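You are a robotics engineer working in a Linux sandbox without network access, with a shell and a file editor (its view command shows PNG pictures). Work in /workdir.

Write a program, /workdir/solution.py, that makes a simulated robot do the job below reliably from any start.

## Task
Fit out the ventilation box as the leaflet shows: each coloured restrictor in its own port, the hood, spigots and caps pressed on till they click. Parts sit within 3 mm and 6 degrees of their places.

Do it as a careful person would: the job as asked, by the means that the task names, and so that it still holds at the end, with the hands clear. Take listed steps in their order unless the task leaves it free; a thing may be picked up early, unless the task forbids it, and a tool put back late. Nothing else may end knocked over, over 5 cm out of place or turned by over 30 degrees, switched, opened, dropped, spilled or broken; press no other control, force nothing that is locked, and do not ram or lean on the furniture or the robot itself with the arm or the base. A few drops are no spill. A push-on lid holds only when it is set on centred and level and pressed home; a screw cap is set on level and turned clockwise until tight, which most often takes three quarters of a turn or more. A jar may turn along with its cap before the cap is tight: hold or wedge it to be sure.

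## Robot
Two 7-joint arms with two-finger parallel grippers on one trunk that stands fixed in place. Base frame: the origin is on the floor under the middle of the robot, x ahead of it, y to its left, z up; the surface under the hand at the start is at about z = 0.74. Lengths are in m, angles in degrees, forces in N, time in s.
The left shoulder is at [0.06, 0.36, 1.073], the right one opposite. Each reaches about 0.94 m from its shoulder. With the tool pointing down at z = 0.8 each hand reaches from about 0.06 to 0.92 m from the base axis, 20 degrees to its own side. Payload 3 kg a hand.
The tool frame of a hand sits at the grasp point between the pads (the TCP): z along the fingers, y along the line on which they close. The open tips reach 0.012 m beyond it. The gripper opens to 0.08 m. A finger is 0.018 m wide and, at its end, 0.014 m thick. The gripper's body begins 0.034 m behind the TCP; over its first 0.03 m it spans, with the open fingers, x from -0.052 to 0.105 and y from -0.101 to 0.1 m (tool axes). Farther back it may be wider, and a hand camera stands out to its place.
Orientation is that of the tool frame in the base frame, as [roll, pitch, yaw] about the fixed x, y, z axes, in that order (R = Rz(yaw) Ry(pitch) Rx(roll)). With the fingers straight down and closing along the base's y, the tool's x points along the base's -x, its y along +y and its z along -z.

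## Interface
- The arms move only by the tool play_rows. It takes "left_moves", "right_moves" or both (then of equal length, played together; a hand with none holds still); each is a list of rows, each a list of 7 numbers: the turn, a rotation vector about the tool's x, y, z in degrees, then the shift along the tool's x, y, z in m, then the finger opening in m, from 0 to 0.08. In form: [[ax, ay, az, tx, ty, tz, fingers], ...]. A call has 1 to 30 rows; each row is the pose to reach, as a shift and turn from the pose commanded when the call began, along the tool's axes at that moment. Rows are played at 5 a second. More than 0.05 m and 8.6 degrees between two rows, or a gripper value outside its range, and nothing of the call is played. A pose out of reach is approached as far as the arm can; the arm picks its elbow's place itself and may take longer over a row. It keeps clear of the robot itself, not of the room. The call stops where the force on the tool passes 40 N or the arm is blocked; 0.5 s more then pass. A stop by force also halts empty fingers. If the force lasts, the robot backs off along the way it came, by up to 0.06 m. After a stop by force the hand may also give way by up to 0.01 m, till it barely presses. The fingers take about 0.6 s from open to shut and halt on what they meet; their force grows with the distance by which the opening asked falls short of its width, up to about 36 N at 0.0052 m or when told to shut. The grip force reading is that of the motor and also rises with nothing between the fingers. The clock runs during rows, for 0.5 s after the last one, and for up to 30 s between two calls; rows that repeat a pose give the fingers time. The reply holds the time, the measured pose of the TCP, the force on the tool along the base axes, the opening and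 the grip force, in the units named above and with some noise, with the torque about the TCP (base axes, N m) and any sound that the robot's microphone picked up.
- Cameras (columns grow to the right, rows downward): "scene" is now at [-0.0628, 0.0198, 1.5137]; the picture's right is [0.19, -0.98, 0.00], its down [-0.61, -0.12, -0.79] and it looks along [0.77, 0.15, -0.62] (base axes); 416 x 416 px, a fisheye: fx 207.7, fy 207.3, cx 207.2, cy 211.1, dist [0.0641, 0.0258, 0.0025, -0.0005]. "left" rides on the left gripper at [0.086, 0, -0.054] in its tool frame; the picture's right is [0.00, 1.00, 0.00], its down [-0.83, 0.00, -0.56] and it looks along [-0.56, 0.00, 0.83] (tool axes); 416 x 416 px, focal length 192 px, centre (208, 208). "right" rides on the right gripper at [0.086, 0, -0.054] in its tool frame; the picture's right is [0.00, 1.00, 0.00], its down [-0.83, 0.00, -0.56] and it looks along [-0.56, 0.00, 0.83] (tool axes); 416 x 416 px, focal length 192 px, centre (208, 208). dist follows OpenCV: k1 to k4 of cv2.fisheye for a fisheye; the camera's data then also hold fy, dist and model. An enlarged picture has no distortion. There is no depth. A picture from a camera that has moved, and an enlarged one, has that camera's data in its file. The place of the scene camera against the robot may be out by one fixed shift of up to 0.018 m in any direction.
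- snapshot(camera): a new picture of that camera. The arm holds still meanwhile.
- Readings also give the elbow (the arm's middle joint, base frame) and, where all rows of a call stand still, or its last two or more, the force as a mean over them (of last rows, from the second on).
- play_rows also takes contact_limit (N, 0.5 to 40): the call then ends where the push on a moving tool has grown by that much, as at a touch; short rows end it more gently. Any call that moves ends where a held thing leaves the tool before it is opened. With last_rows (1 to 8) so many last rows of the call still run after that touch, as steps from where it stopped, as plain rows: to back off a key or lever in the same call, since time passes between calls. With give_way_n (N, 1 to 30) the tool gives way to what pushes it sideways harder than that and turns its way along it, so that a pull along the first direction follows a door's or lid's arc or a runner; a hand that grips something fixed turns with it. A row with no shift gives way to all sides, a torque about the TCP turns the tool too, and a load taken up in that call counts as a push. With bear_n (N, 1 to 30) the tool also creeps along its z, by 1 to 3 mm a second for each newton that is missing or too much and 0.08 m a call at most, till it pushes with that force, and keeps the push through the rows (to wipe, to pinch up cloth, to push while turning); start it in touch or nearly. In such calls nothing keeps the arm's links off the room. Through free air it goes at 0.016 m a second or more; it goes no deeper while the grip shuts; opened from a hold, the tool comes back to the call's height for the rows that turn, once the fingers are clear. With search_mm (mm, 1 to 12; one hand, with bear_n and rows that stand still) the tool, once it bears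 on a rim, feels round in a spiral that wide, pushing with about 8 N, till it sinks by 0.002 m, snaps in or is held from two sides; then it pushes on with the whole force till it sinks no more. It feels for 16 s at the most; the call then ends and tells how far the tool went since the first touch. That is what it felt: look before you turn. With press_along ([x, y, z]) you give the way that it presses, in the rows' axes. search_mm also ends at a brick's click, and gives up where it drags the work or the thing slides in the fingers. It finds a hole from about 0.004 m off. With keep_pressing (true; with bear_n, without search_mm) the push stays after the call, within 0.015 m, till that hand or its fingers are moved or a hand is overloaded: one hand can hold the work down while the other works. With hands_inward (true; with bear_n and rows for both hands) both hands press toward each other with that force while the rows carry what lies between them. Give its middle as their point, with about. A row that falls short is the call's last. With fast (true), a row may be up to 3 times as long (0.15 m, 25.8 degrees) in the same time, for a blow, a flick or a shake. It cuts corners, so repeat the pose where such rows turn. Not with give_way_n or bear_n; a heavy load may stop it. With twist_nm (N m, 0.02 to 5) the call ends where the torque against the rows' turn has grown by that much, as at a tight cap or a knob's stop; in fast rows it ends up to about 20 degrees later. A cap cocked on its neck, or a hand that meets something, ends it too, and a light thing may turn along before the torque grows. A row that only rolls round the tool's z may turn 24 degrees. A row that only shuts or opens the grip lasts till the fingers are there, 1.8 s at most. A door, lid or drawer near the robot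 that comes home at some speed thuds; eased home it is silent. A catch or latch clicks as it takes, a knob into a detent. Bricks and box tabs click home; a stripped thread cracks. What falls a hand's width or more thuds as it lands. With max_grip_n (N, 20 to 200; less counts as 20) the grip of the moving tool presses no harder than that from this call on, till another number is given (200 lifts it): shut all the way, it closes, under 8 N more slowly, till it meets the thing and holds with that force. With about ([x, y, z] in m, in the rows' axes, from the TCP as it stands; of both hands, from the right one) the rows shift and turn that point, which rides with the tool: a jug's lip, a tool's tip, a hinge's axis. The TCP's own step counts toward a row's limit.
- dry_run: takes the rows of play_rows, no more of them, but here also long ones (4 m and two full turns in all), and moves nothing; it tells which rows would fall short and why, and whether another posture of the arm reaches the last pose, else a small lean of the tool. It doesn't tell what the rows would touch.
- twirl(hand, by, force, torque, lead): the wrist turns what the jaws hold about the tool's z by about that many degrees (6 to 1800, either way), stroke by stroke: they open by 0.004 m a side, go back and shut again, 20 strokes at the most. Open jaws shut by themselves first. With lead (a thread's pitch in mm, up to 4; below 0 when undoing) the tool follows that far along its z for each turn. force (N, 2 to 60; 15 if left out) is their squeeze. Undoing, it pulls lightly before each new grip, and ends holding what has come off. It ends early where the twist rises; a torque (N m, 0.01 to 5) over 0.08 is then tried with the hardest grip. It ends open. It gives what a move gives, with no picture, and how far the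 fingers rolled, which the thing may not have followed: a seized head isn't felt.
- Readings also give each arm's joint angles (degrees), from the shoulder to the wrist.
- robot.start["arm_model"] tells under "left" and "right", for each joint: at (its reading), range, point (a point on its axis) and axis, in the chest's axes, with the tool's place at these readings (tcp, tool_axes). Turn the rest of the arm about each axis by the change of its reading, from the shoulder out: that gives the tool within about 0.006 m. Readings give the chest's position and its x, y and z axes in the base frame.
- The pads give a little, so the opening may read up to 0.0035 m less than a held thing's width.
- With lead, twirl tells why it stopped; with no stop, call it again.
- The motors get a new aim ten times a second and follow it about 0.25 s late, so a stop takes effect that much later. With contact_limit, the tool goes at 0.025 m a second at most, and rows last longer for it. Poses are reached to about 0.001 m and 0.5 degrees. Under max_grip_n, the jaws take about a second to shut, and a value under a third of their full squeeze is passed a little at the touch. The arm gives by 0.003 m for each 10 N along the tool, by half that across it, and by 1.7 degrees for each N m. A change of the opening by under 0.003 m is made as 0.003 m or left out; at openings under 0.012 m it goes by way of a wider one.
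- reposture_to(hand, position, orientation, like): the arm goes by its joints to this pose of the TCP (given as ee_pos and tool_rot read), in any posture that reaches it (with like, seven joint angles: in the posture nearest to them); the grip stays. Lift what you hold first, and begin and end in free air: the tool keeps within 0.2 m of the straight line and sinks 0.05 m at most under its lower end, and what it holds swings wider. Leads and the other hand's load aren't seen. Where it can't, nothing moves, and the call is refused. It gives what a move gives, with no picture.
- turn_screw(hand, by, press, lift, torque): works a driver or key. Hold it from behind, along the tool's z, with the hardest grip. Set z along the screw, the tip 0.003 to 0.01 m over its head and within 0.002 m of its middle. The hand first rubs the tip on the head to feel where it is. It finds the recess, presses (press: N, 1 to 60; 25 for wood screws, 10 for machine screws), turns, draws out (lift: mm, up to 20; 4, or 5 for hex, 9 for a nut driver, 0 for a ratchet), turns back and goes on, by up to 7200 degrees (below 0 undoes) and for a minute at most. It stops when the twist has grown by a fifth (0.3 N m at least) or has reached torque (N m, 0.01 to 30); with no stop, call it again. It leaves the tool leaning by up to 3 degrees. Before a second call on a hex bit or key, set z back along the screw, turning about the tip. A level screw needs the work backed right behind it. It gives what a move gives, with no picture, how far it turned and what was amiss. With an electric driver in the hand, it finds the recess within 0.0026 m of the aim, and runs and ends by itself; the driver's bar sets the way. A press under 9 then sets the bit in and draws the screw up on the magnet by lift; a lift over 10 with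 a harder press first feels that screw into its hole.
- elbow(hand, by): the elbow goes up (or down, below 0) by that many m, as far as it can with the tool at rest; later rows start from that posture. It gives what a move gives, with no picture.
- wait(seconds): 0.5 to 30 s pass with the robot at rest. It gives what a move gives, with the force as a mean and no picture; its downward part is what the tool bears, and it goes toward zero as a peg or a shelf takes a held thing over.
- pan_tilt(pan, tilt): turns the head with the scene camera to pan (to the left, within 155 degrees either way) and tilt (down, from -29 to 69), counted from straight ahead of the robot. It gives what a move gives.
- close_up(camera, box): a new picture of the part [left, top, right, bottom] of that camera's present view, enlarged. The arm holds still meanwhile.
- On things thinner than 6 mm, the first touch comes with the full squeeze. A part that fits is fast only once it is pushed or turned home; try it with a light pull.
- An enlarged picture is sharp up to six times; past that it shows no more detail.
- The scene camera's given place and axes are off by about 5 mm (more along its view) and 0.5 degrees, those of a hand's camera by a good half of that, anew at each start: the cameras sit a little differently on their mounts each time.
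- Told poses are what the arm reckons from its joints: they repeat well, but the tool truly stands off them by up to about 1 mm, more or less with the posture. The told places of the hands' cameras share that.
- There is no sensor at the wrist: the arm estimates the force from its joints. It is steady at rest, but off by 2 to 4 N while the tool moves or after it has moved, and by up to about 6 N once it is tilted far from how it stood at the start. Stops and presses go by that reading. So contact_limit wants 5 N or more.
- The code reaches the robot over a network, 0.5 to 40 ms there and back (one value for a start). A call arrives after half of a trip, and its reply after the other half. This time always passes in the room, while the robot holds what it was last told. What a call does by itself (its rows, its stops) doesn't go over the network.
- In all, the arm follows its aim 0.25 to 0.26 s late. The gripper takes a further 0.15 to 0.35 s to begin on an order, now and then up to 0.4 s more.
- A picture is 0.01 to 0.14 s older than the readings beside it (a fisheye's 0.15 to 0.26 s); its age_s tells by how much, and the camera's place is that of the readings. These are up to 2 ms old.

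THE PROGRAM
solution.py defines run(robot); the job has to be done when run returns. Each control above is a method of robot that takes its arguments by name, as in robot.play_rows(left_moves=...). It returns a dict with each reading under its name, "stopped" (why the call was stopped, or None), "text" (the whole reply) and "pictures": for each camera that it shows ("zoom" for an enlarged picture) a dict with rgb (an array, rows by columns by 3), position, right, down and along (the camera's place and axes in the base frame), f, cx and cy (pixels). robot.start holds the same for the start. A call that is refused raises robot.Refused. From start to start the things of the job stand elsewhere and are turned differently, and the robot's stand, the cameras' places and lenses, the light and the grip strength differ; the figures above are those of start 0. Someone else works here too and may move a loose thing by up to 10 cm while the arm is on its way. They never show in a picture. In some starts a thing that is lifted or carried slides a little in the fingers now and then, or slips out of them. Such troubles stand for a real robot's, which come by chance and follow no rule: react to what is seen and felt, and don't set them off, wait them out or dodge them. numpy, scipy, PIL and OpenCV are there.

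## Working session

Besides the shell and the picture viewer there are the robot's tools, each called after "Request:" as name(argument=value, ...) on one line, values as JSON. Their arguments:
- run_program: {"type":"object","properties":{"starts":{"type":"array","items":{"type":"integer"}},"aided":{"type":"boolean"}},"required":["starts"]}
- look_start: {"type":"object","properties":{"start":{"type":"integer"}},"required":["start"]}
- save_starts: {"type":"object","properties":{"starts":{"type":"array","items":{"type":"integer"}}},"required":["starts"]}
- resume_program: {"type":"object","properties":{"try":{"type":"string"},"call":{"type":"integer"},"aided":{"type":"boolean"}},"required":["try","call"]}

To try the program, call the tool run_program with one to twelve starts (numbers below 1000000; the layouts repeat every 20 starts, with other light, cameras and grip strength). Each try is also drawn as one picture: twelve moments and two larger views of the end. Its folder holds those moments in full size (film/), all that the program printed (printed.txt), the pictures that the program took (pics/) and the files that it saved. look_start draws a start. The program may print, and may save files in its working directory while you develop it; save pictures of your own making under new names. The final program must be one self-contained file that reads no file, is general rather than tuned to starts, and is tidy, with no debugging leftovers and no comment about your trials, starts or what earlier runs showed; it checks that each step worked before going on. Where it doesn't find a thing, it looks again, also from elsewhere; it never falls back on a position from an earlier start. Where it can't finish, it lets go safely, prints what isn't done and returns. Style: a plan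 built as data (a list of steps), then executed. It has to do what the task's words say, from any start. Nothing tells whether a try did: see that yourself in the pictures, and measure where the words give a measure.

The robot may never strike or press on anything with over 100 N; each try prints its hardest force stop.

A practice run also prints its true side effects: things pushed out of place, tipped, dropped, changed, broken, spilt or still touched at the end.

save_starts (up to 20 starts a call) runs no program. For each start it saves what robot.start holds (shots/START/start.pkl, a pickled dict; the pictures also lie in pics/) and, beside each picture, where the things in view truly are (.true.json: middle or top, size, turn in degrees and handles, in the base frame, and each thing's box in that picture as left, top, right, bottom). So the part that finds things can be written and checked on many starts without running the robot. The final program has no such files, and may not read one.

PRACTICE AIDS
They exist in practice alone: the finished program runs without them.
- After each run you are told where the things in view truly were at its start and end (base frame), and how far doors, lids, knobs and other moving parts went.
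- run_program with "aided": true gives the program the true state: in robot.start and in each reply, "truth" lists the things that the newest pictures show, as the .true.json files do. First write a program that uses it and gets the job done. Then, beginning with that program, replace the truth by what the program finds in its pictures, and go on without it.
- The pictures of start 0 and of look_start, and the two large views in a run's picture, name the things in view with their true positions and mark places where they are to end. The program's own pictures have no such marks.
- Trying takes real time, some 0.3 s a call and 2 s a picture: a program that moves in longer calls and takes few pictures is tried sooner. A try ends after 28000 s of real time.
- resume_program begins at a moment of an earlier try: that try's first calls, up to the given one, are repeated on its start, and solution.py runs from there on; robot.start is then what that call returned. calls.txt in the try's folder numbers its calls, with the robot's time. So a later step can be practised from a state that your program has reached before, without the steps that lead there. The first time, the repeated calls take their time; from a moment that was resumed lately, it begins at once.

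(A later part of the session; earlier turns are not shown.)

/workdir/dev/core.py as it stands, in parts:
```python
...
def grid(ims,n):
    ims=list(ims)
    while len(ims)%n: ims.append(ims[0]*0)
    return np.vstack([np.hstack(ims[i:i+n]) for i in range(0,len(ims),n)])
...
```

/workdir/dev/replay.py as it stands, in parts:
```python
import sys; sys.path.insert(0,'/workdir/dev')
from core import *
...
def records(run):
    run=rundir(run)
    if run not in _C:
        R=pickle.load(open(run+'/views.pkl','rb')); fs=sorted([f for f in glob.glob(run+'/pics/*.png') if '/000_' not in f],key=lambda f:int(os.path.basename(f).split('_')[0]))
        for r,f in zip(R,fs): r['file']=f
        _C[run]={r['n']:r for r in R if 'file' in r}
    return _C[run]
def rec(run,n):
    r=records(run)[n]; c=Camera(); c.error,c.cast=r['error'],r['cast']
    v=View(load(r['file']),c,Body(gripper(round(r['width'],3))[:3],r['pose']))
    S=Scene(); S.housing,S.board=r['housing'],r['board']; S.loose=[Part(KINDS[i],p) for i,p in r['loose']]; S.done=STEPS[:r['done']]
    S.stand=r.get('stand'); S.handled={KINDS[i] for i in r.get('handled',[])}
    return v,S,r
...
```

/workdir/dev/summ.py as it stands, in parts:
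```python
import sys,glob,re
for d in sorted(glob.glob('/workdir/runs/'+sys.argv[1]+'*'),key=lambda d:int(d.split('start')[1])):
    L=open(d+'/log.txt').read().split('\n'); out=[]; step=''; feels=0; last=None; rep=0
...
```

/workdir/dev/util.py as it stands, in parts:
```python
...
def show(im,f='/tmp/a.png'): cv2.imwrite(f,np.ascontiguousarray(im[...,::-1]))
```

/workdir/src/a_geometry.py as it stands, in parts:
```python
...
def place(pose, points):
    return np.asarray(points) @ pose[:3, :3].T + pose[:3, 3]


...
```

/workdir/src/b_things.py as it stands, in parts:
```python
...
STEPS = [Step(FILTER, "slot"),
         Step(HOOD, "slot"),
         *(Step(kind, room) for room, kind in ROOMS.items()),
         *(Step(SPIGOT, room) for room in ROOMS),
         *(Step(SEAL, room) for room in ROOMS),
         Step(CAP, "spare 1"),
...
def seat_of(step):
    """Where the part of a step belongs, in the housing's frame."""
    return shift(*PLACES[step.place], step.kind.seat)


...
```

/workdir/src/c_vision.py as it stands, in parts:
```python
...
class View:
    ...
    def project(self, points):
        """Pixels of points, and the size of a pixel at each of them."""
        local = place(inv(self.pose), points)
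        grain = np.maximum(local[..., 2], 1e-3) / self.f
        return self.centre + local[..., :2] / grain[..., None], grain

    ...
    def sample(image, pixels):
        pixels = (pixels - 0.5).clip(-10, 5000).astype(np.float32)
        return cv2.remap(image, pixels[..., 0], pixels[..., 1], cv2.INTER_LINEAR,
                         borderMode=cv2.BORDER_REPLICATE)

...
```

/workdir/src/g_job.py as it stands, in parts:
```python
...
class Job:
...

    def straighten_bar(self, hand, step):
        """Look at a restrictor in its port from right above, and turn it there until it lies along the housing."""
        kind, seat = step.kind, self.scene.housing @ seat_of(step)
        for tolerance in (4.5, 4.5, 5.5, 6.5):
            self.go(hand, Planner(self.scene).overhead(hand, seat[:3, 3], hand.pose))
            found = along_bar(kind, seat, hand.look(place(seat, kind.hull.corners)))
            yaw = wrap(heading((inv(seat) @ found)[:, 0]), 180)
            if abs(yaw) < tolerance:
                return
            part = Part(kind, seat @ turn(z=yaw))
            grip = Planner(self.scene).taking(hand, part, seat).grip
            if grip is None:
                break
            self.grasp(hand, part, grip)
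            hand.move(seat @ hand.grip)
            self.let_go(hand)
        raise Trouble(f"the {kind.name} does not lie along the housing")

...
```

View /tmp/a.png

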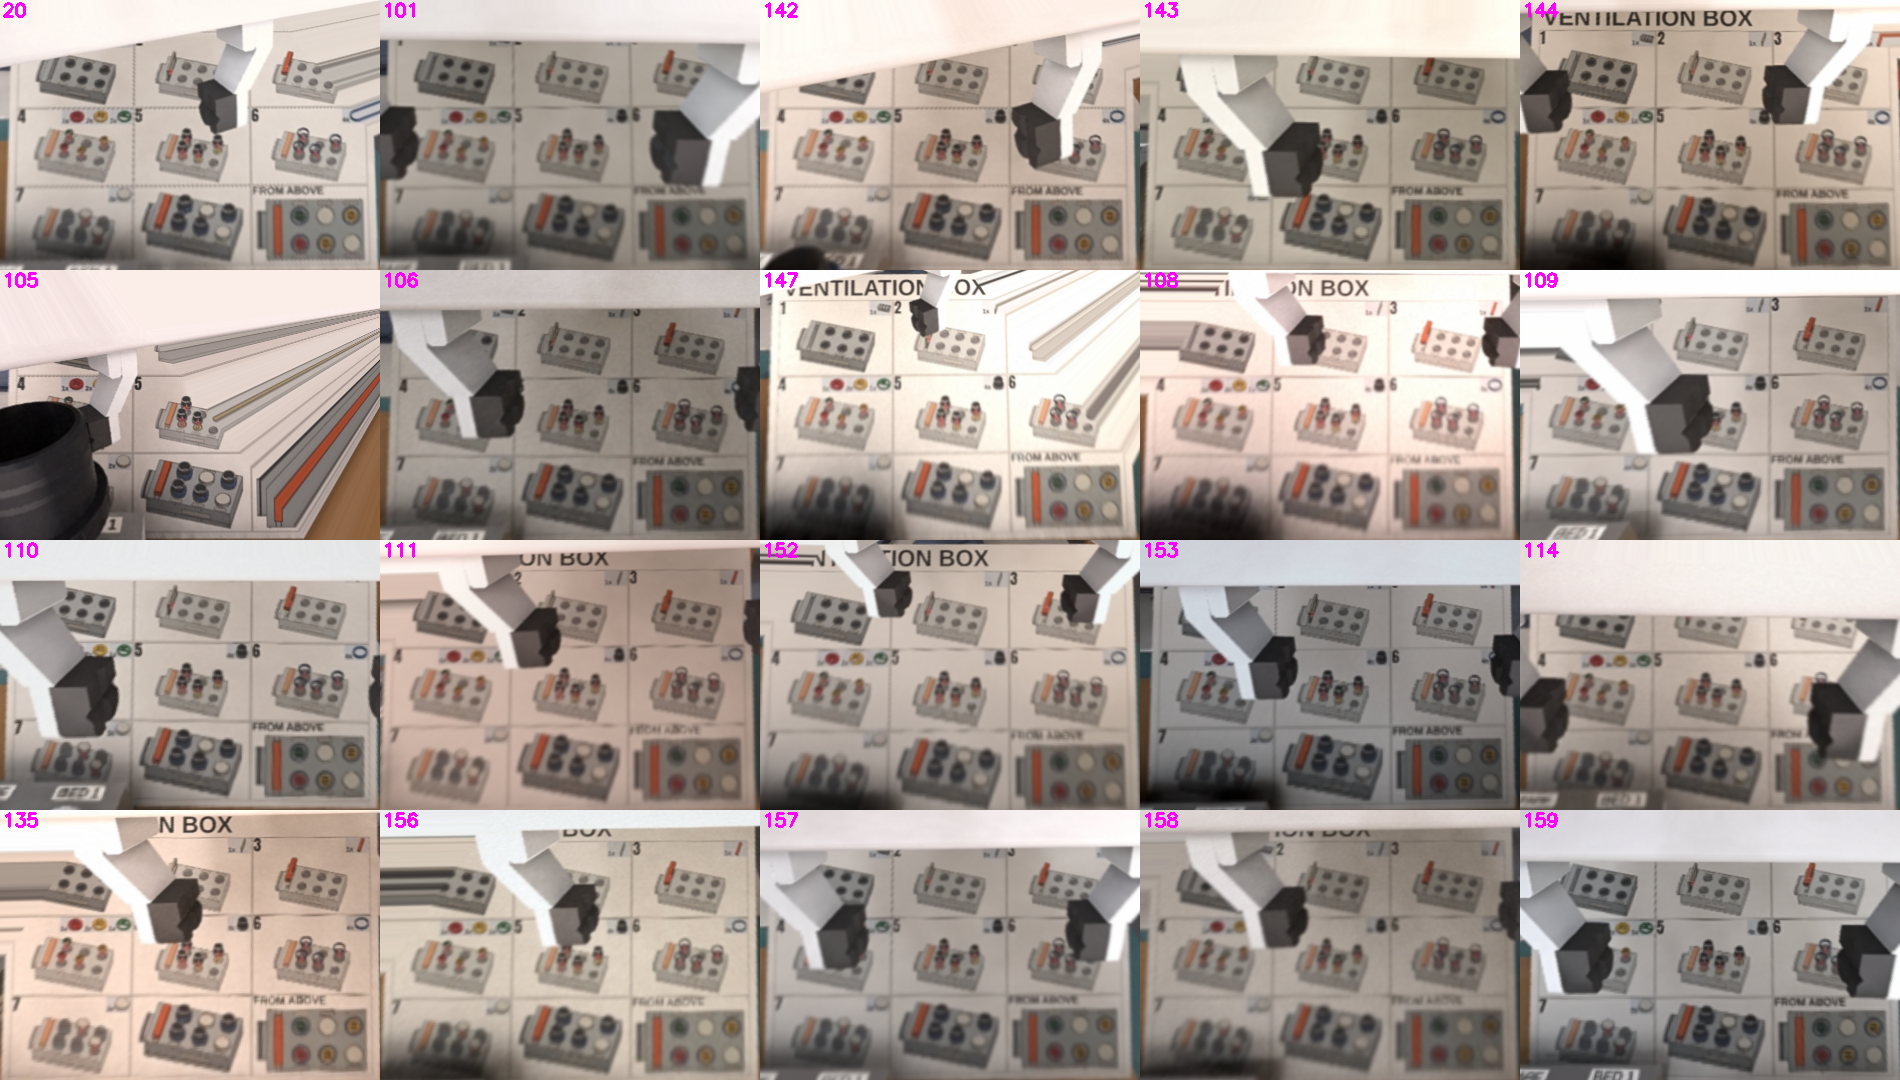

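Request:
run_program(starts=[198,180,181,185,186,187,188,193,194,195,199,191])

```text
start 198: the program ran to its end; ended at 736 s after 524 calls; force stops 0; side effects: none; picture: runs/031_start198/film.png
truly, at the start (base frame, m): air distribution housing middle [0.588, 0.095, 0.793], turned -92.0 degrees; pleated filter middle [0.591, 0.345, 0.785], turned -92.0 degrees; green flow restrictor middle [0.394, 0.18, 0.76], turned 54.0 degrees; yellow flow restrictor middle [0.642, -0.134, 0.76], turned 172.0 degrees; red flow restrictor middle [0.451, 0.254, 0.76], turned 73.0 degrees; yellow flow restrictor middle [0.436, 0.026, 0.76], turned 31.0 degrees; blue duct seal middle [0.524, -0.223, 0.754], turned -92.0 degrees; blue duct seal middle [0.516, -0.335, 0.754], turned 21.0 degrees; blue duct seal middle [0.601, -0.214, 0.754], turned -11.0 degrees; blue duct seal middle [0.633, -0.311, 0.754], turned -63.0 degrees; orange filter hood middle [0.619, 0.495, 0.759], turned -169.0 degrees; black duct spigot middle [0.438, -0.079, 0.774], turned 17.0 degrees; black duct spigot middle [0.414, -0.216, 0.774], turned 53.0 degrees; black duct spigot middle [0.38, -0.323, 0.774], turned -143.0 degrees; black duct spigot middle [0.526, -0.138, 0.774], turned -92.0 degrees; white blanking cap middle [0.451, 0.33, 0.757], turned -92.0 degrees
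truly, at the end (base frame, m): air distribution housing middle [0.589, 0.095, 0.793], turned -92.0 degrees; yellow flow restrictor middle [0.543, 0.046, 0.84], turned -93.0 degrees; blue duct seal middle [0.542, 0.046, 0.848], turned -67.0 degrees; blue duct seal middle [0.546, 0.131, 0.848], turned 91.0 degrees; blue duct seal middle [0.627, -0.041, 0.848], turned 9.0 degrees; orange filter hood middle [0.592, 0.202, 0.84], turned -92.0 degrees; black duct spigot middle [0.628, -0.041, 0.854], turned -15.0 degrees; black duct spigot middle [0.543, 0.047, 0.854], turned 70.0 degrees; black duct spigot middle [0.546, 0.131, 0.854], turned -83.0 degrees; black duct spigot middle [0.634, 0.129, 0.854], turned -77.0 degrees; white blanking cap middle [0.631, 0.044, 0.837], turned -106.0 degrees; white blanking cap middle [0.54, -0.038, 0.837], turned 142.0 degrees
done 16

start 180: the program ran to its end; ended at 685 s after 496 calls; force stops 0; side effects: none; picture: runs/031_start180/film.png
truly, at the start (base frame, m): air distribution housing middle [0.712, 0.119, 0.793], turned -91.0 degrees; pleated filter middle [0.71, 0.369, 0.785], turned -91.0 degrees; green flow restrictor middle [0.559, 0.193, 0.76], turned 100.0 degrees; yellow flow restrictor middle [0.512, 0.032, 0.76], turned 12.0 degrees; red flow restrictor middle [0.583, 0.022, 0.76], turned -1.0 degrees; yellow flow restrictor middle [0.561, 0.101, 0.76], turned -91.0 degrees; blue duct seal middle [0.653, -0.2, 0.754], turned -91.0 degrees; blue duct seal middle [0.652, -0.285, 0.754], turned -91.0 degrees; blue duct seal middle [0.743, -0.201, 0.754], turned -91.0 degrees; blue duct seal middle [0.746, -0.297, 0.754], turned -101.0 degrees; orange filter hood middle [0.734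, 0.501, 0.759], turned -121.0 degrees; black duct spigot middle [0.55, -0.059, 0.774], turned 158.0 degrees; black duct spigot middle [0.563, -0.199, 0.774], turned -91.0 degrees; black duct spigot middle [0.505, -0.312, 0.772], turned 130.0 degrees; black duct spigot middle [0.772, -0.109, 0.774], turned -63.0 degrees; white blanking cap middle [0.556, 0.337, 0.757], turned -100.0 degrees
truly, at the end (base frame, m): air distribution housing middle [0.712, 0.119, 0.793], turned -91.0 degrees; yellow flow restrictor middle [0.668, 0.07, 0.84], turned -91.0 degrees; blue duct seal middle [0.754, -0.017, 0.848], turned -87.0 degrees; blue duct seal middle [0.667, 0.07, 0.848], turned -76.0 degrees; orange filter hood middle [0.713, 0.226, 0.84], turned -91.0 degrees; black duct spigot middle [0.756, 0.154, 0.854], turned -176.0 degrees; black duct spigot middle [0.754, -0.016, 0.854], turned -86.0 degrees; black duct spigot middle [0.667, 0.07, 0.854], turned 159.0 degrees; black duct spigot middle [0.668, 0.155, 0.854], turned -63.0 degrees; white blanking cap middle [0.755, 0.069, 0.837], turned -117.0 degrees; white blanking cap middle [0.666, -0.015, 0.837], turned -159.0 degrees
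done 16

start 181: the program ran to its end; ended at 595 s after 453 calls; force stops 0; side effects: none; picture: runs/031_start181/film.png
truly, at the start (base frame, m): air distribution housing middle [0.632, -0.043, 0.793], turned -88.0 degrees; pleated filter middle [0.619, 0.207, 0.785], turned -88.0 degrees; green flow restrictor middle [0.444, 0.004, 0.76], turned 110.0 degrees; yellow flow restrictor middle [0.477, 0.184, 0.76], turned -112.0 degrees; red flow restrictor middle [0.435, 0.081, 0.76], turned 48.0 degrees; yellow flow restrictor middle [0.46, -0.092, 0.76], turned -177.0 degrees; blue duct seal middle [0.464, -0.189, 0.754], turned 158.0 degrees; blue duct seal middle [0.596, -0.377, 0.754], turned 164.0 degrees; blue duct seal middle [0.677, -0.362, 0.754], turned -88.0 degrees; blue duct seal middle [0.604, -0.464, 0.754], turned 91.0 degrees; orange filter hood middle [0.658, 0.263, 0.759], turned 78.0 degrees; black duct spigot middle [0.53, -0.275, 0.774], turned -3.0 degrees; black duct spigot middle [0.712, -0.457, 0.774], turned -170.0 degrees; black duct spigot middle [0.463, -0.467, 0.774], turned -76.0 degrees; black duct spigot middle [0.662, -0.283, 0.774], turned -15.0 degrees; white blanking cap middle [0.468, 0.358, 0.757], turned -149.0 degrees
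truly, at the end (base frame, m): air distribution housing middle [0.632, -0.043, 0.793], turned -88.0 degrees; yellow flow restrictor middle [0.591, -0.095, 0.84], turned -89.0 degrees; blue duct seal middle [0.589, -0.095, 0.848], turned -167.0 degrees; blue duct seal middle [0.587, -0.01, 0.848], turned -55.0 degrees; blue duct seal middle [0.68, -0.177, 0.848], turned 115.0 degrees; orange filter hood middle [0.629, 0.064, 0.84], turned 92.0 degrees; black duct spigot middle [0.68, -0.176, 0.854], turned 6.0 degrees; black duct spigot middle [0.675, -0.007, 0.854], turned -130.0 degrees; black duct spigot middle [0.587, -0.009, 0.854], turned -12.0 degrees; black duct spigot middle [0.59, -0.094, 0.854], turned 3.0 degrees; white blanking cap middle [0.592, -0.179, 0.837], turned 180.0 degrees; white blanking cap middle [0.678, -0.092, 0.837], turned 9.0 degrees
done 16

start 185: the program ran to its end; ended at 733 s after 559 calls; force stops 0; side effects: none; picture: runs/031_start185/film.png
truly, at the start (base frame, m): air distribution housing middle [0.722, 0.08, 0.793], turned -91.0 degrees; pleated filter middle [0.721, 0.33, 0.785], turned -91.0 degrees; green flow restrictor middle [0.573, 0.138, 0.76], turned -91.0 degrees; yellow flow restrictor middle [0.52, 0.123, 0.76], turned 89.0 degrees; red flow restrictor middle [0.553, 0.231, 0.76], turned 1.0 degrees; yellow flow restrictor middle [0.541, 0.067, 0.76], turned 3.0 degrees; blue duct seal middle [0.662, -0.263, 0.754], turned -68.0 degrees; blue duct seal middle [0.654, -0.37, 0.753], turned 179.0 degrees; blue duct seal middle [0.749, -0.161, 0.754], turned 10.0 degrees; blue duct seal middle [0.748, -0.364, 0.754], turned -51.0 degrees; orange filter hood middle [0.707, 0.398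, 0.759], turned 75.0 degrees; black duct spigot middle [0.539, -0.096, 0.774], turned 1.0 degrees; black duct spigot middle [0.527, -0.211, 0.774], turned -88.0 degrees; black duct spigot middle [0.527, -0.334, 0.774], turned 33.0 degrees; black duct spigot middle [0.664, -0.154, 0.774], turned -91.0 degrees; white blanking cap middle [0.539, 0.305, 0.757], turned 172.0 degrees
truly, at the end (base frame, m): air distribution housing middle [0.722, 0.08, 0.793], turned -91.0 degrees; yellow flow restrictor middle [0.677, 0.031, 0.84], turned 89.0 degrees; blue duct seal middle [0.677, 0.031, 0.848], turned 33.0 degrees; blue duct seal middle [0.764, -0.055, 0.848], turned 28.0 degrees; orange filter hood middle [0.724, 0.187, 0.84], turned 90.0 degrees; black duct spigot middle [0.767, 0.115, 0.854], turned 22.0 degrees; black duct spigot middle [0.764, -0.055, 0.854], turned -86.0 degrees; black duct spigot middle [0.678, 0.031, 0.854], turned 58.0 degrees; black duct spigot middle [0.679, 0.116, 0.854], turned -107.0 degrees; white blanking cap middle [0.676, -0.054, 0.837], turned 142.0 degrees; white blanking cap middle [0.766, 0.03, 0.837], turned 124.0 degrees
done 16

start 186: the program ran to its end; ended at 571 s after 433 calls; force stops 0; side effects: none; picture: runs/031_start186/film.png
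truly, at the start (base frame, m): air distribution housing middle [0.631, 0.075, 0.793], turned -92.0 degrees; pleated filter middle [0.633, 0.325, 0.785], turned -92.0 degrees; green flow restrictor middle [0.482, 0.117, 0.76], turned 67.0 degrees; yellow flow restrictor middle [0.485, -0.028, 0.76], turned 2.0 degrees; red flow restrictor middle [0.43, 0.188, 0.76], turned -20.0 degrees; yellow flow restrictor middle [0.494, 0.031, 0.76], turned -95.0 degrees; blue duct seal middle [0.567, -0.243, 0.754], turned -92.0 degrees; blue duct seal middle [0.565, -0.328, 0.754], turned -92.0 degrees; blue duct seal middle [0.659, -0.167, 0.754], turned -114.0 degrees; blue duct seal middle [0.655, -0.331, 0.754], turned -92.0 degrees; orange filter hood middle [0.592, 0.437, 0.759], turned -33.0 degrees; black duct spigot middle [0.442, -0.114, 0.774], turned -79.0 degrees; black duct spigot middle [0.443, -0.245, 0.774], turned -20.0 degrees; black duct spigot middle [0.459, -0.348, 0.774], turned 90.0 degrees; black duct spigot middle [0.569, -0.158, 0.774], turned -92.0 degrees; white blanking cap middle [0.444, 0.274, 0.757], turned 88.0 degrees
truly, at the end (base frame, m): air distribution housing middle [0.631, 0.075, 0.793], turned -92.0 degrees; yellow flow restrictor middle [0.585, 0.028, 0.84], turned -92.0 degrees; blue duct seal middle [0.587, 0.112, 0.848], turned -47.0 degrees; blue duct seal middle [0.671, -0.061, 0.848], turned -108.0 degrees; blue duct seal middle [0.586, 0.026, 0.848], turned -59.0 degrees; orange filter hood middle [0.634, 0.182, 0.84], turned -91.0 degrees; black duct spigot middle [0.585, 0.026, 0.854], turned -76.0 degrees; black duct spigot middle [0.671, -0.061, 0.854], turned -16.0 degrees; black duct spigot middle [0.676, 0.109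, 0.854], turned 124.0 degrees; black duct spigot middle [0.588, 0.111, 0.854], turned -56.0 degrees; white blanking cap middle [0.673, 0.024, 0.837], turned 84.0 degrees; white blanking cap middle [0.583, -0.058, 0.837], turned -84.0 degrees
done 16

start 187: the program ran to its end; ended at 592 s after 451 calls; force stops 0; side effects: none; picture: runs/031_start187/film.png
truly, at the start (base frame, m): air distribution housing middle [0.498, 0.13, 0.793], turned -90.0 degrees; pleated filter middle [0.492, 0.38, 0.785], turned -90.0 degrees; green flow restrictor middle [0.338, 0.186, 0.76], turned -36.0 degrees; yellow flow restrictor middle [0.334, 0.046, 0.76], turned 104.0 degrees; red flow restrictor middle [0.348, 0.259, 0.76], turned -90.0 degrees; yellow flow restrictor middle [0.348, 0.109, 0.76], turned -90.0 degrees; blue duct seal middle [0.445, -0.191, 0.754], turned -90.0 degrees; blue duct seal middle [0.453, -0.313, 0.754], turned 119.0 degrees; blue duct seal middle [0.553, -0.133, 0.754], turned 38.0 degrees; blue duct seal middle [0.541, -0.301, 0.754], turned -177.0 degrees; orange filter hood middle [0.342, 0.413, 0.759], turned 26.0 degrees; black duct spigot middle [0.318, -0.039, 0.774], turned 167.0 degrees; black duct spigot middle [0.351, -0.162, 0.774], turned 56.0 degrees; black duct spigot middle [0.302, -0.308, 0.772], turned -151.0 degrees; black duct spigot middle [0.445, -0.106, 0.774], turned -90.0 degrees; white blanking cap middle [0.432, 0.548, 0.756], turned -105.0 degrees
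truly, at the end (base frame, m): air distribution housing middle [0.498, 0.13, 0.793], turned -90.0 degrees; yellow flow restrictor middle [0.455, 0.08, 0.84], turned -89.0 degrees; blue duct seal middle [0.454, 0.164, 0.849], turned 11.0 degrees; blue duct seal middle [0.455, 0.08, 0.848], turned -132.0 degrees; blue duct seal middle [0.542, 0.164, 0.848], turned 103.0 degrees; blue duct seal middle [0.542, -0.005, 0.848], turned -143.0 degrees; orange filter hood middle [0.498, 0.237, 0.84], turned 90.0 degrees; black duct spigot middle [0.455, 0.079, 0.854], turned 169.0 degrees; black duct spigot middle [0.542, 0.165, 0.854], turned 72.0 degrees; black duct spigot middle [0.454, 0.164, 0.854], turned -19.0 degrees; black duct spigot middle [0.543, -0.005, 0.854], turned -88.0 degrees; white blanking cap middle [0.455, -0.006, 0.837], turned 143.0 degrees; white blanking cap middle [0.543, 0.08, 0.837], turned -6.0 degrees
done 16

start 188: the program ran to its end; ended at 611 s after 433 calls; force stops 0; side effects: none; picture: runs/031_start188/film.png
truly, at the start (base frame, m): air distribution housing middle [0.516, 0.086, 0.793], turned -89.0 degrees; pleated filter middle [0.506, 0.336, 0.785], turned -89.0 degrees; green flow restrictor middle [0.324, 0.392, 0.76], turned 55.0 degrees; yellow flow restrictor middle [0.345, -0.076, 0.76], turned -159.0 degrees; red flow restrictor middle [0.346, 0.067, 0.76], turned 23.0 degrees; yellow flow restrictor middle [0.37, 0.005, 0.76], turned -96.0 degrees; blue duct seal middle [0.466, -0.235, 0.754], turned -89.0 degrees; blue duct seal middle [0.479, -0.374, 0.752], turned -59.0 degrees; blue duct seal middle [0.584, -0.136, 0.754], turned 170.0 degrees; blue duct seal middle [0.578, -0.231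, 0.754], turned -122.0 degrees; orange filter hood middle [0.589, 0.435, 0.759], turned -41.0 degrees; black duct spigot middle [0.375, -0.151, 0.774], turned -89.0 degrees; black duct spigot middle [0.376, -0.236, 0.774], turned -89.0 degrees; black duct spigot middle [0.329, -0.377, 0.77], turned 27.0 degrees; black duct spigot middle [0.494, -0.144, 0.774], turned 11.0 degrees; white blanking cap middle [0.316, 0.292, 0.757], turned 99.0 degrees
truly, at the end (base frame, m): air distribution housing middle [0.516, 0.086, 0.793], turned -89.0 degrees; yellow flow restrictor middle [0.563, -0.048, 0.84], turned -89.0 degrees; yellow flow restrictor middle [0.474, 0.036, 0.84], turned -93.0 degrees; blue duct seal middle [0.473, 0.036, 0.848], turned -59.0 degrees; blue duct seal middle [0.559, 0.123, 0.848], turned -13.0 degrees; blue duct seal middle [0.471, 0.12, 0.848], turned -122.0 degrees; blue duct seal middle [0.562, -0.048, 0.848], turned -117.0 degrees; orange filter hood middle [0.514, 0.193, 0.84], turned -89.0 degrees; black duct spigot middle [0.559, 0.122, 0.854], turned -76.0 degrees; black duct spigot middle [0.562, -0.048, 0.854], turned -74.0 degrees; black duct spigot middle [0.471, 0.12, 0.854], turned 79.0 degrees; black duct spigot middle [0.473, 0.035, 0.854], turned 32.0 degrees; white blanking cap middle [0.474, -0.05, 0.837], turned -2.0 degrees; white blanking cap middle [0.561, 0.037, 0.837], turned -90.0 degrees
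done 16

start 193: the program ran to its end; ended at 712 s after 504 calls; force stops 0; side effects: none; picture: runs/031_start193/film.png
truly, at the start (base frame, m): air distribution housing middle [0.603, 0.078, 0.793], turned -90.0 degrees; pleated filter middle [0.599, 0.328, 0.785], turned -90.0 degrees; green flow restrictor middle [0.465, 0.405, 0.76], turned -80.0 degrees; yellow flow restrictor middle [0.418, -0.019, 0.76], turned -4.0 degrees; red flow restrictor middle [0.423, 0.049, 0.76], turned -93.0 degrees; yellow flow restrictor middle [0.417, 0.126, 0.76], turned -139.0 degrees; blue duct seal middle [0.546, -0.242, 0.754], turned -90.0 degrees; blue duct seal middle [0.508, -0.37, 0.754], turned -77.0 degrees; blue duct seal middle [0.662, -0.194, 0.754], turned -90.0 degrees; blue duct seal middle [0.647, -0.346, 0.754], turned 21.0 degrees; orange filter hood middle [0.596, 0.501, 0.759], turned 137.0 degrees; black duct spigot middle [0.456, -0.156, 0.774], turned -90.0 degrees; black duct spigot middle [0.456, -0.241, 0.774], turned -90.0 degrees; black duct spigot middle [0.413, -0.321, 0.774], turned -3.0 degrees; black duct spigot middle [0.546, -0.157, 0.774], turned -90.0 degrees; white blanking cap middle [0.415, 0.32, 0.757], turned 143.0 degrees
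truly, at the end (base frame, m): air distribution housing middle [0.603, 0.078, 0.793], turned -90.0 degrees; yellow flow restrictor middle [0.558, 0.028, 0.84], turned 89.0 degrees; blue duct seal middle [0.559, 0.112, 0.848], turned 42.0 degrees; blue duct seal middle [0.559, 0.028, 0.848], turned -72.0 degrees; blue duct seal middle [0.646, -0.057, 0.848], turned 55.0 degrees; orange filter hood middle [0.603, 0.185, 0.84], turned 90.0 degrees; black duct spigot middle [0.646, -0.057, 0.854], turned -86.0 degrees; black duct spigot middle [0.647, 0.113, 0.854], turned -72.0 degrees; black duct spigot middle [0.558, 0.028, 0.854], turned 25.0 degrees; black duct spigot middle [0.559, 0.113, 0.854], turned -105.0 degrees; white blanking cap middle [0.646, 0.028, 0.837], turned 130.0 degrees; white blanking cap middle [0.558, -0.057, 0.837], turned -78.0 degrees
done 16

start 194: the program ran to its end; ended at 623 s after 461 calls; force stops 0; side effects: none; picture: runs/031_start194/film.png
truly, at the start (base frame, m): air distribution housing middle [0.678, -0.025, 0.793], turned -88.0 degrees; pleated filter middle [0.666, 0.225, 0.785], turned -88.0 degrees; green flow restrictor middle [0.527, 0.026, 0.76], turned -88.0 degrees; yellow flow restrictor middle [0.541, -0.173, 0.76], turned -90.0 degrees; red flow restrictor middle [0.618, 0.371, 0.76], turned -78.0 degrees; yellow flow restrictor middle [0.489, -0.07, 0.76], turned -95.0 degrees; blue duct seal middle [0.632, -0.346, 0.754], turned -88.0 degrees; blue duct seal middle [0.635, -0.431, 0.754], turned -88.0 degrees; blue duct seal middle [0.722, -0.343, 0.754], turned -88.0 degrees; blue duct seal middle [0.749, -0.453, 0.754], turned -111.0 degrees; orange filter hood middle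 [0.616, 0.272, 0.759], turned -92.0 degrees; black duct spigot middle [0.54, -0.264, 0.774], turned -88.0 degrees; black duct spigot middle [0.542, -0.349, 0.774], turned -88.0 degrees; black duct spigot middle [0.545, -0.434, 0.774], turned -88.0 degrees; black duct spigot middle [0.683, -0.265, 0.774], turned 161.0 degrees; white blanking cap middle [0.502, 0.198, 0.757], turned 179.0 degrees
truly, at the end (base frame, m): air distribution housing middle [0.678, -0.025, 0.793], turned -88.0 degrees; yellow flow restrictor middle [0.636, -0.075, 0.84], turned -87.0 degrees; blue duct seal middle [0.726, -0.158, 0.848], turned -62.0 degrees; blue duct seal middle [0.633, 0.009, 0.848], turned -52.0 degrees; blue duct seal middle [0.636, -0.076, 0.848], turned -75.0 degrees; orange filter hood middle [0.675, 0.082, 0.84], turned -87.0 degrees; black duct spigot middle [0.636, -0.076, 0.854], turned -73.0 degrees; black duct spigot middle [0.721, 0.012, 0.854], turned -63.0 degrees; black duct spigot middle [0.726, -0.158, 0.854], turned -67.0 degrees; black duct spigot middle [0.633, 0.009, 0.854], turned -155.0 degrees; white blanking cap middle [0.724, -0.073, 0.837], turned -153.0 degrees; white blanking cap middle [0.638, -0.161, 0.837], turned 147.0 degrees
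done 16

start 195: the program ran to its end; ended at 680 s after 493 calls; force stops 0; side effects: none; picture: runs/031_start195/film.png
truly, at the start (base frame, m): air distribution housing middle [0.713, 0.252, 0.793], turned 3.0 degrees; pleated filter middle [0.593, 0.388, 0.785], turned -92.0 degrees; green flow restrictor middle [0.417, -0.043, 0.76], turned -27.0 degrees; yellow flow restrictor middle [0.656, 0.046, 0.76], turned -122.0 degrees; red flow restrictor middle [0.408, 0.212, 0.76], turned -175.0 degrees; yellow flow restrictor middle [0.403, 0.12, 0.76], turned 171.0 degrees; blue duct seal middle [0.611, -0.155, 0.754], turned -95.0 degrees; blue duct seal middle [0.524, -0.284, 0.754], turned 70.0 degrees; blue duct seal middle [0.548, 0.094, 0.754], turned -3.0 degrees; blue duct seal middle [0.623, -0.312, 0.754], turned -39.0 degrees; orange filter hood middle [0.669, 0.441, 0.759], turned 73.0 degrees; black duct spigot middle [0.534, -0.093, 0.774], turned 178.0 degrees; black duct spigot middle [0.433, -0.177, 0.774], turned -92.0 degrees; black duct spigot middle [0.399, -0.309, 0.773], turned 29.0 degrees; black duct spigot middle [0.55, -0.018, 0.774], turned -2.0 degrees; white blanking cap middle [0.525, 0.55, 0.757], turned 132.0 degrees
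truly, at the end (base frame, m): air distribution housing middle [0.701, 0.258, 0.793], turned 2.0 degrees; yellow flow restrictor middle [0.835, 0.306, 0.84], turned -179.0 degrees; blue duct seal middle [0.835, 0.306, 0.848], turned -44.0 degrees; blue duct seal middle [0.752, 0.216, 0.848], turned 112.0 degrees; blue duct seal middle [0.665, 0.301, 0.848], turned 18.0 degrees; blue duct seal middle [0.668, 0.214, 0.848], turned -32.0 degrees; orange filter hood middle [0.594, 0.255, 0.84], turned 2.0 degrees; black duct spigot middle [0.835, 0.307, 0.854], turned -139.0 degrees; black duct spigot middle [0.753, 0.216, 0.854], turned -53.0 degrees; black duct spigot middle [0.668, 0.213, 0.854], turned -43.0 degrees; black duct spigot middle [0.665, 0.301, 0.854], turned 27.0 degrees; white blanking cap middle [0.838, 0.219, 0.837], turned -17.0 degrees; white blanking cap middle [0.75, 0.304, 0.837], turned 9.0 degrees
done 16

start 199: the program ran to its end; ended at 570 s after 445 calls; force stops 0; side effects: none; picture: runs/031_start199/film.png
truly, at the start (base frame, m): air distribution housing middle [0.634, 0.015, 0.793], turned -88.0 degrees; pleated filter middle [0.622, 0.265, 0.785], turned -88.0 degrees; green flow restrictor middle [0.738, 0.249, 0.76], turned -143.0 degrees; yellow flow restrictor middle [0.458, -0.135, 0.76], turned -32.0 degrees; red flow restrictor middle [0.475, -0.006, 0.76], turned 94.0 degrees; yellow flow restrictor middle [0.432, -0.067, 0.76], turned -84.0 degrees; blue duct seal middle [0.587, -0.306, 0.754], turned -88.0 degrees; blue duct seal middle [0.585, -0.427, 0.754], turned 67.0 degrees; blue duct seal middle [0.713, -0.253, 0.754], turned 3.0 degrees; blue duct seal middle [0.712, -0.353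, 0.754], turned -104.0 degrees; orange filter hood middle [0.565, 0.425, 0.759], turned 5.0 degrees; black duct spigot middle [0.495, -0.223, 0.774], turned -88.0 degrees; black duct spigot middle [0.497, -0.308, 0.774], turned -88.0 degrees; black duct spigot middle [0.479, -0.419, 0.774], turned -35.0 degrees; black duct spigot middle [0.585, -0.221, 0.774], turned -88.0 degrees; white blanking cap middle [0.432, 0.249, 0.757], turned -177.0 degrees
truly, at the end (base frame, m): air distribution housing middle [0.634, 0.015, 0.793], turned -88.0 degrees; blue duct seal middle [0.677, 0.052, 0.848], turned -73.0 degrees; blue duct seal middle [0.591, -0.035, 0.848], turned 103.0 degrees; blue duct seal middle [0.59, 0.05, 0.848], turned 18.0 degrees; blue duct seal middle [0.681, -0.117, 0.848], turned -83.0 degrees; orange filter hood middle [0.631, 0.122, 0.84], turned 92.0 degrees; black duct spigot middle [0.677, 0.052, 0.854], turned -75.0 degrees; black duct spigot middle [0.681, -0.118, 0.854], turned -74.0 degrees; black duct spigot middle [0.591, -0.036, 0.854], turned 3.0 degrees; black duct spigot middle [0.589, 0.049, 0.854], turned -104.0 degrees; white blanking cap middle [0.594, -0.121, 0.837], turned 167.0 degrees; white blanking cap middle [0.679, -0.033, 0.837], turned -115.0 degrees
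done 16

start 191: the program ran to its end; ended at 605 s after 443 calls; force stops 0; side effects: none; picture: runs/031_start191/film.png
truly, at the start (base frame, m): air distribution housing middle [0.656, 0.209, 0.793], turned -5.0 degrees; pleated filter middle [0.589, 0.363, 0.785], turned -93.0 degrees; green flow restrictor middle [0.497, 0.453, 0.76], turned 83.0 degrees; yellow flow restrictor middle [0.408, 0.008, 0.76], turned 14.0 degrees; red flow restrictor middle [0.437, 0.251, 0.76], turned -93.0 degrees; yellow flow restrictor middle [0.436, 0.071, 0.76], turned -159.0 degrees; blue duct seal middle [0.508, -0.204, 0.754], turned -93.0 degrees; blue duct seal middle [0.504, -0.289, 0.754], turned -93.0 degrees; blue duct seal middle [0.625, -0.185, 0.754], turned -81.0 degrees; blue duct seal middle [0.581, -0.279, 0.754], turned -90.0 degrees; orange filter hood middle [0.654, 0.513, 0.759], turned 72.0 degrees; black duct spigot middle [0.388, -0.074, 0.774], turned -119.0 degrees; black duct spigot middle [0.418, -0.199, 0.774], turned -93.0 degrees; black duct spigot middle [0.385, -0.339, 0.771], turned 138.0 degrees; black duct spigot middle [0.486, -0.113, 0.774], turned 132.0 degrees; white blanking cap middle [0.422, 0.353, 0.757], turned -160.0 degrees
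truly, at the end (base frame, m): air distribution housing middle [0.655, 0.209, 0.793], turned -5.0 degrees; yellow flow restrictor middle [0.7, 0.161, 0.84], turned -5.0 degrees; blue duct seal middle [0.793, 0.241, 0.848], turned -51.0 degrees; blue duct seal middle [0.702, 0.161, 0.848], turned -60.0 degrees; orange filter hood middle [0.549, 0.219, 0.84], turned -5.0 degrees; black duct spigot middle [0.794, 0.241, 0.854], turned -73.0 degrees; black duct spigot middle [0.701, 0.161, 0.854], turned -51.0 degrees; black duct spigot middle [0.616, 0.169, 0.854], turned 162.0 degrees; black duct spigot middle [0.625, 0.257, 0.854], turned -164.0 degrees; white blanking cap middle [0.709, 0.249, 0.837], turned 91.0 degrees; white blanking cap middle [0.786, 0.153, 0.837], turned 6.0 degrees
done 16
```

```bash
cd /workdir; python dev/summ.py 031 1100; cat > dev/ends.py <<'E'
"""rectified top views of the finished box (last whole picture of each try) + close-ups of the restrictors"""
import sys; sys.path.insert(0,'/workdir/dev')
from replay import *
ims=[]
for d in sorted(glob.glob('/workdir/runs/'+sys.argv[1]+'*')):
    R=records(d); bars={}
    for n,r in R.items():
        if r['by']=='straighten_bar': bars[r['done']]=n
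    row=[]
    for done,n in sorted(bars.items()):
        v,S,r=rec(d,n); seat=S.housing@seat_of(STEPS[done]); u,w=np.meshgrid(np.linspace(-.025,.025,90),np.linspace(.025,-.025,90))
        im=v.sample(v.rgb,v.project(place(seat,np.dstack([u,w,u*0+.005])))[0]).astype('u1').copy(); im[45,:12]=im[45,-12:]=255; row.append(im)
    while len(row)<4: row.append(np.zeros((90,90,3),'u1'))
    f=cv2.imread(sorted(glob.glob(d+'/film/*.png'))[-1])[...,::-1]
    im=np.hstack(row[:4]); cv2.putText(im,d.split('start')[1],(2,12),0,.45,(255,0,255),1); ims.append(im)
show(grid(ims,3))
E
python dev/ends.py 031
```

```text
== 031_start180 #167 sits  0.66/0.07 F; #177 bar -4; red study#142 feels 3; spigot study#263 feels 5; seal lounge#304 feels 5; #354 seal at bed 1: the fingers met something on their way to the seal; #360 seal at bed 1: the seal is not where it was; 684.6 END cpu 82 done 16 
== 031_start181 #176 bar -4; #184 spigot at lounge: the fingers did not close on the spigot; #271 spigot at study: the spigot is not where it was; #301 elbow; 595.1 END cpu 69 done 16 
== 031_start185 #55 grip 0.50,0.52,0.52 [ 0.3 -0.2 0.1 -0. -0.2 -0.4]; #57 grip 0.53,0.54,0.55 [ 0.3 0.2 0. -0. -0.1 0. ]; #58 grip 0.54,0.53,0.55 [ 0.4 -0. -0.  0. -0.1 0. ]; #64 grip 0.50,0.50,0.51 [ 0.1 -0.2 0.1 -0. -0.1 0. ]; #66 grip 0.53,0.53,0.55 [ 0.1 0.1 0. -0. -0. -0.1]; #67 grip 0.54,0.54,0.55 [ 0.1 0.1 0. -0. -0.  0. ]; #87 grip 0.51,0.51,0.52 [ 0.2 0.  0. -0. -0.1 0.1]; #89 grip 0.54,0.54,0.54 [ 0.3 -0.5 -0.1 0.  0.  0. ]; #90 grip 0.54,0.54,0.54 [ 0.3 -0. -0.1 0.  0.1 0. ]; #109 hood at slot: the hood does not go into its place; hood slot#43 feels 11; #136 thud stopped row 5 (left hand): the held thing left the tool; #136 hood at slot: the hood slipped out of the fingers; seal lounge#375 feels 5; #497 thud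 stopped row 5 (left hand): the held thing left the tool; #497 cap at spare 1: the cap slipped out of the fingers; 733.0 END cpu 82 done 16 
== 031_start186 filter slot#22 feels 3; 570.8 END cpu 72 done 16 
== 031_start187 #347 sits  0.01/0.15 F; #355 pushed 1.7 lean 0; seal bed 2#325 feels 3; 591.7 END cpu 68 done 16 
== 031_start188 #145 bar -4; #372 elbow; 611.0 END cpu 73 done 16 
== 031_start191 604.7 END cpu 68 done 16 
== 031_start193 #163 yellow at bed 2: the fingers did not close on the yellow; #175 yellow at bed 2: the yellow is not where it was; #355 elbow; #431 sits  0.72/0.14 F; #439 pushed 0.2 lean 0; seal study#401 feels 3; 712.3 END cpu 70 done 16 
== 031_start194 #29 filter at slot: the filter is not where it was; #55 hood at slot: the fingers met something on their way to the hood x2; #180 elbow; 622.7 END cpu 70 done 16 
== 031_start195 nearer 13.9 -> 1.3 [-11.3   6.9   0.1  -0. ; #66 None stopped row 4 (left hand): the held thing left the tool; #66 hood at slot: the hood slipped out of the fingers; #78 None stopped row 5 (left hand): the held thing left the tool; #78 hood at slot: the hood slipped out of the fingers; #196 bar -4; #325 elbow; seal study#388 feels 5; 680.4 END cpu 79 done 16 
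== 031_start198 #107 thud stopped row 13 (left hand): the held thing left the too; #107 yellow at bed 1: the yellow slipped out of the fingers; #183 elbow; yellow bed 2#136 feels 5; #216 spigot at lounge: the fingers did not close on the spigot; #276 spigot at bed 2: the spigot is not where it was; #312 spigot at study: the spigot is not where it was; #352 elbow; #433 thud stopped row 7 (right hand): the held thing left the too; #433 seal at study: the seal slipped out of the fingers; 735.6 END cpu 90 done 16 
== 031_start199 #370 sits  0.03/0.15 F; #378 pushed 1.4 lean 0; seal study#351 feels 3; 570.1 END cpu 65 done 16 
```

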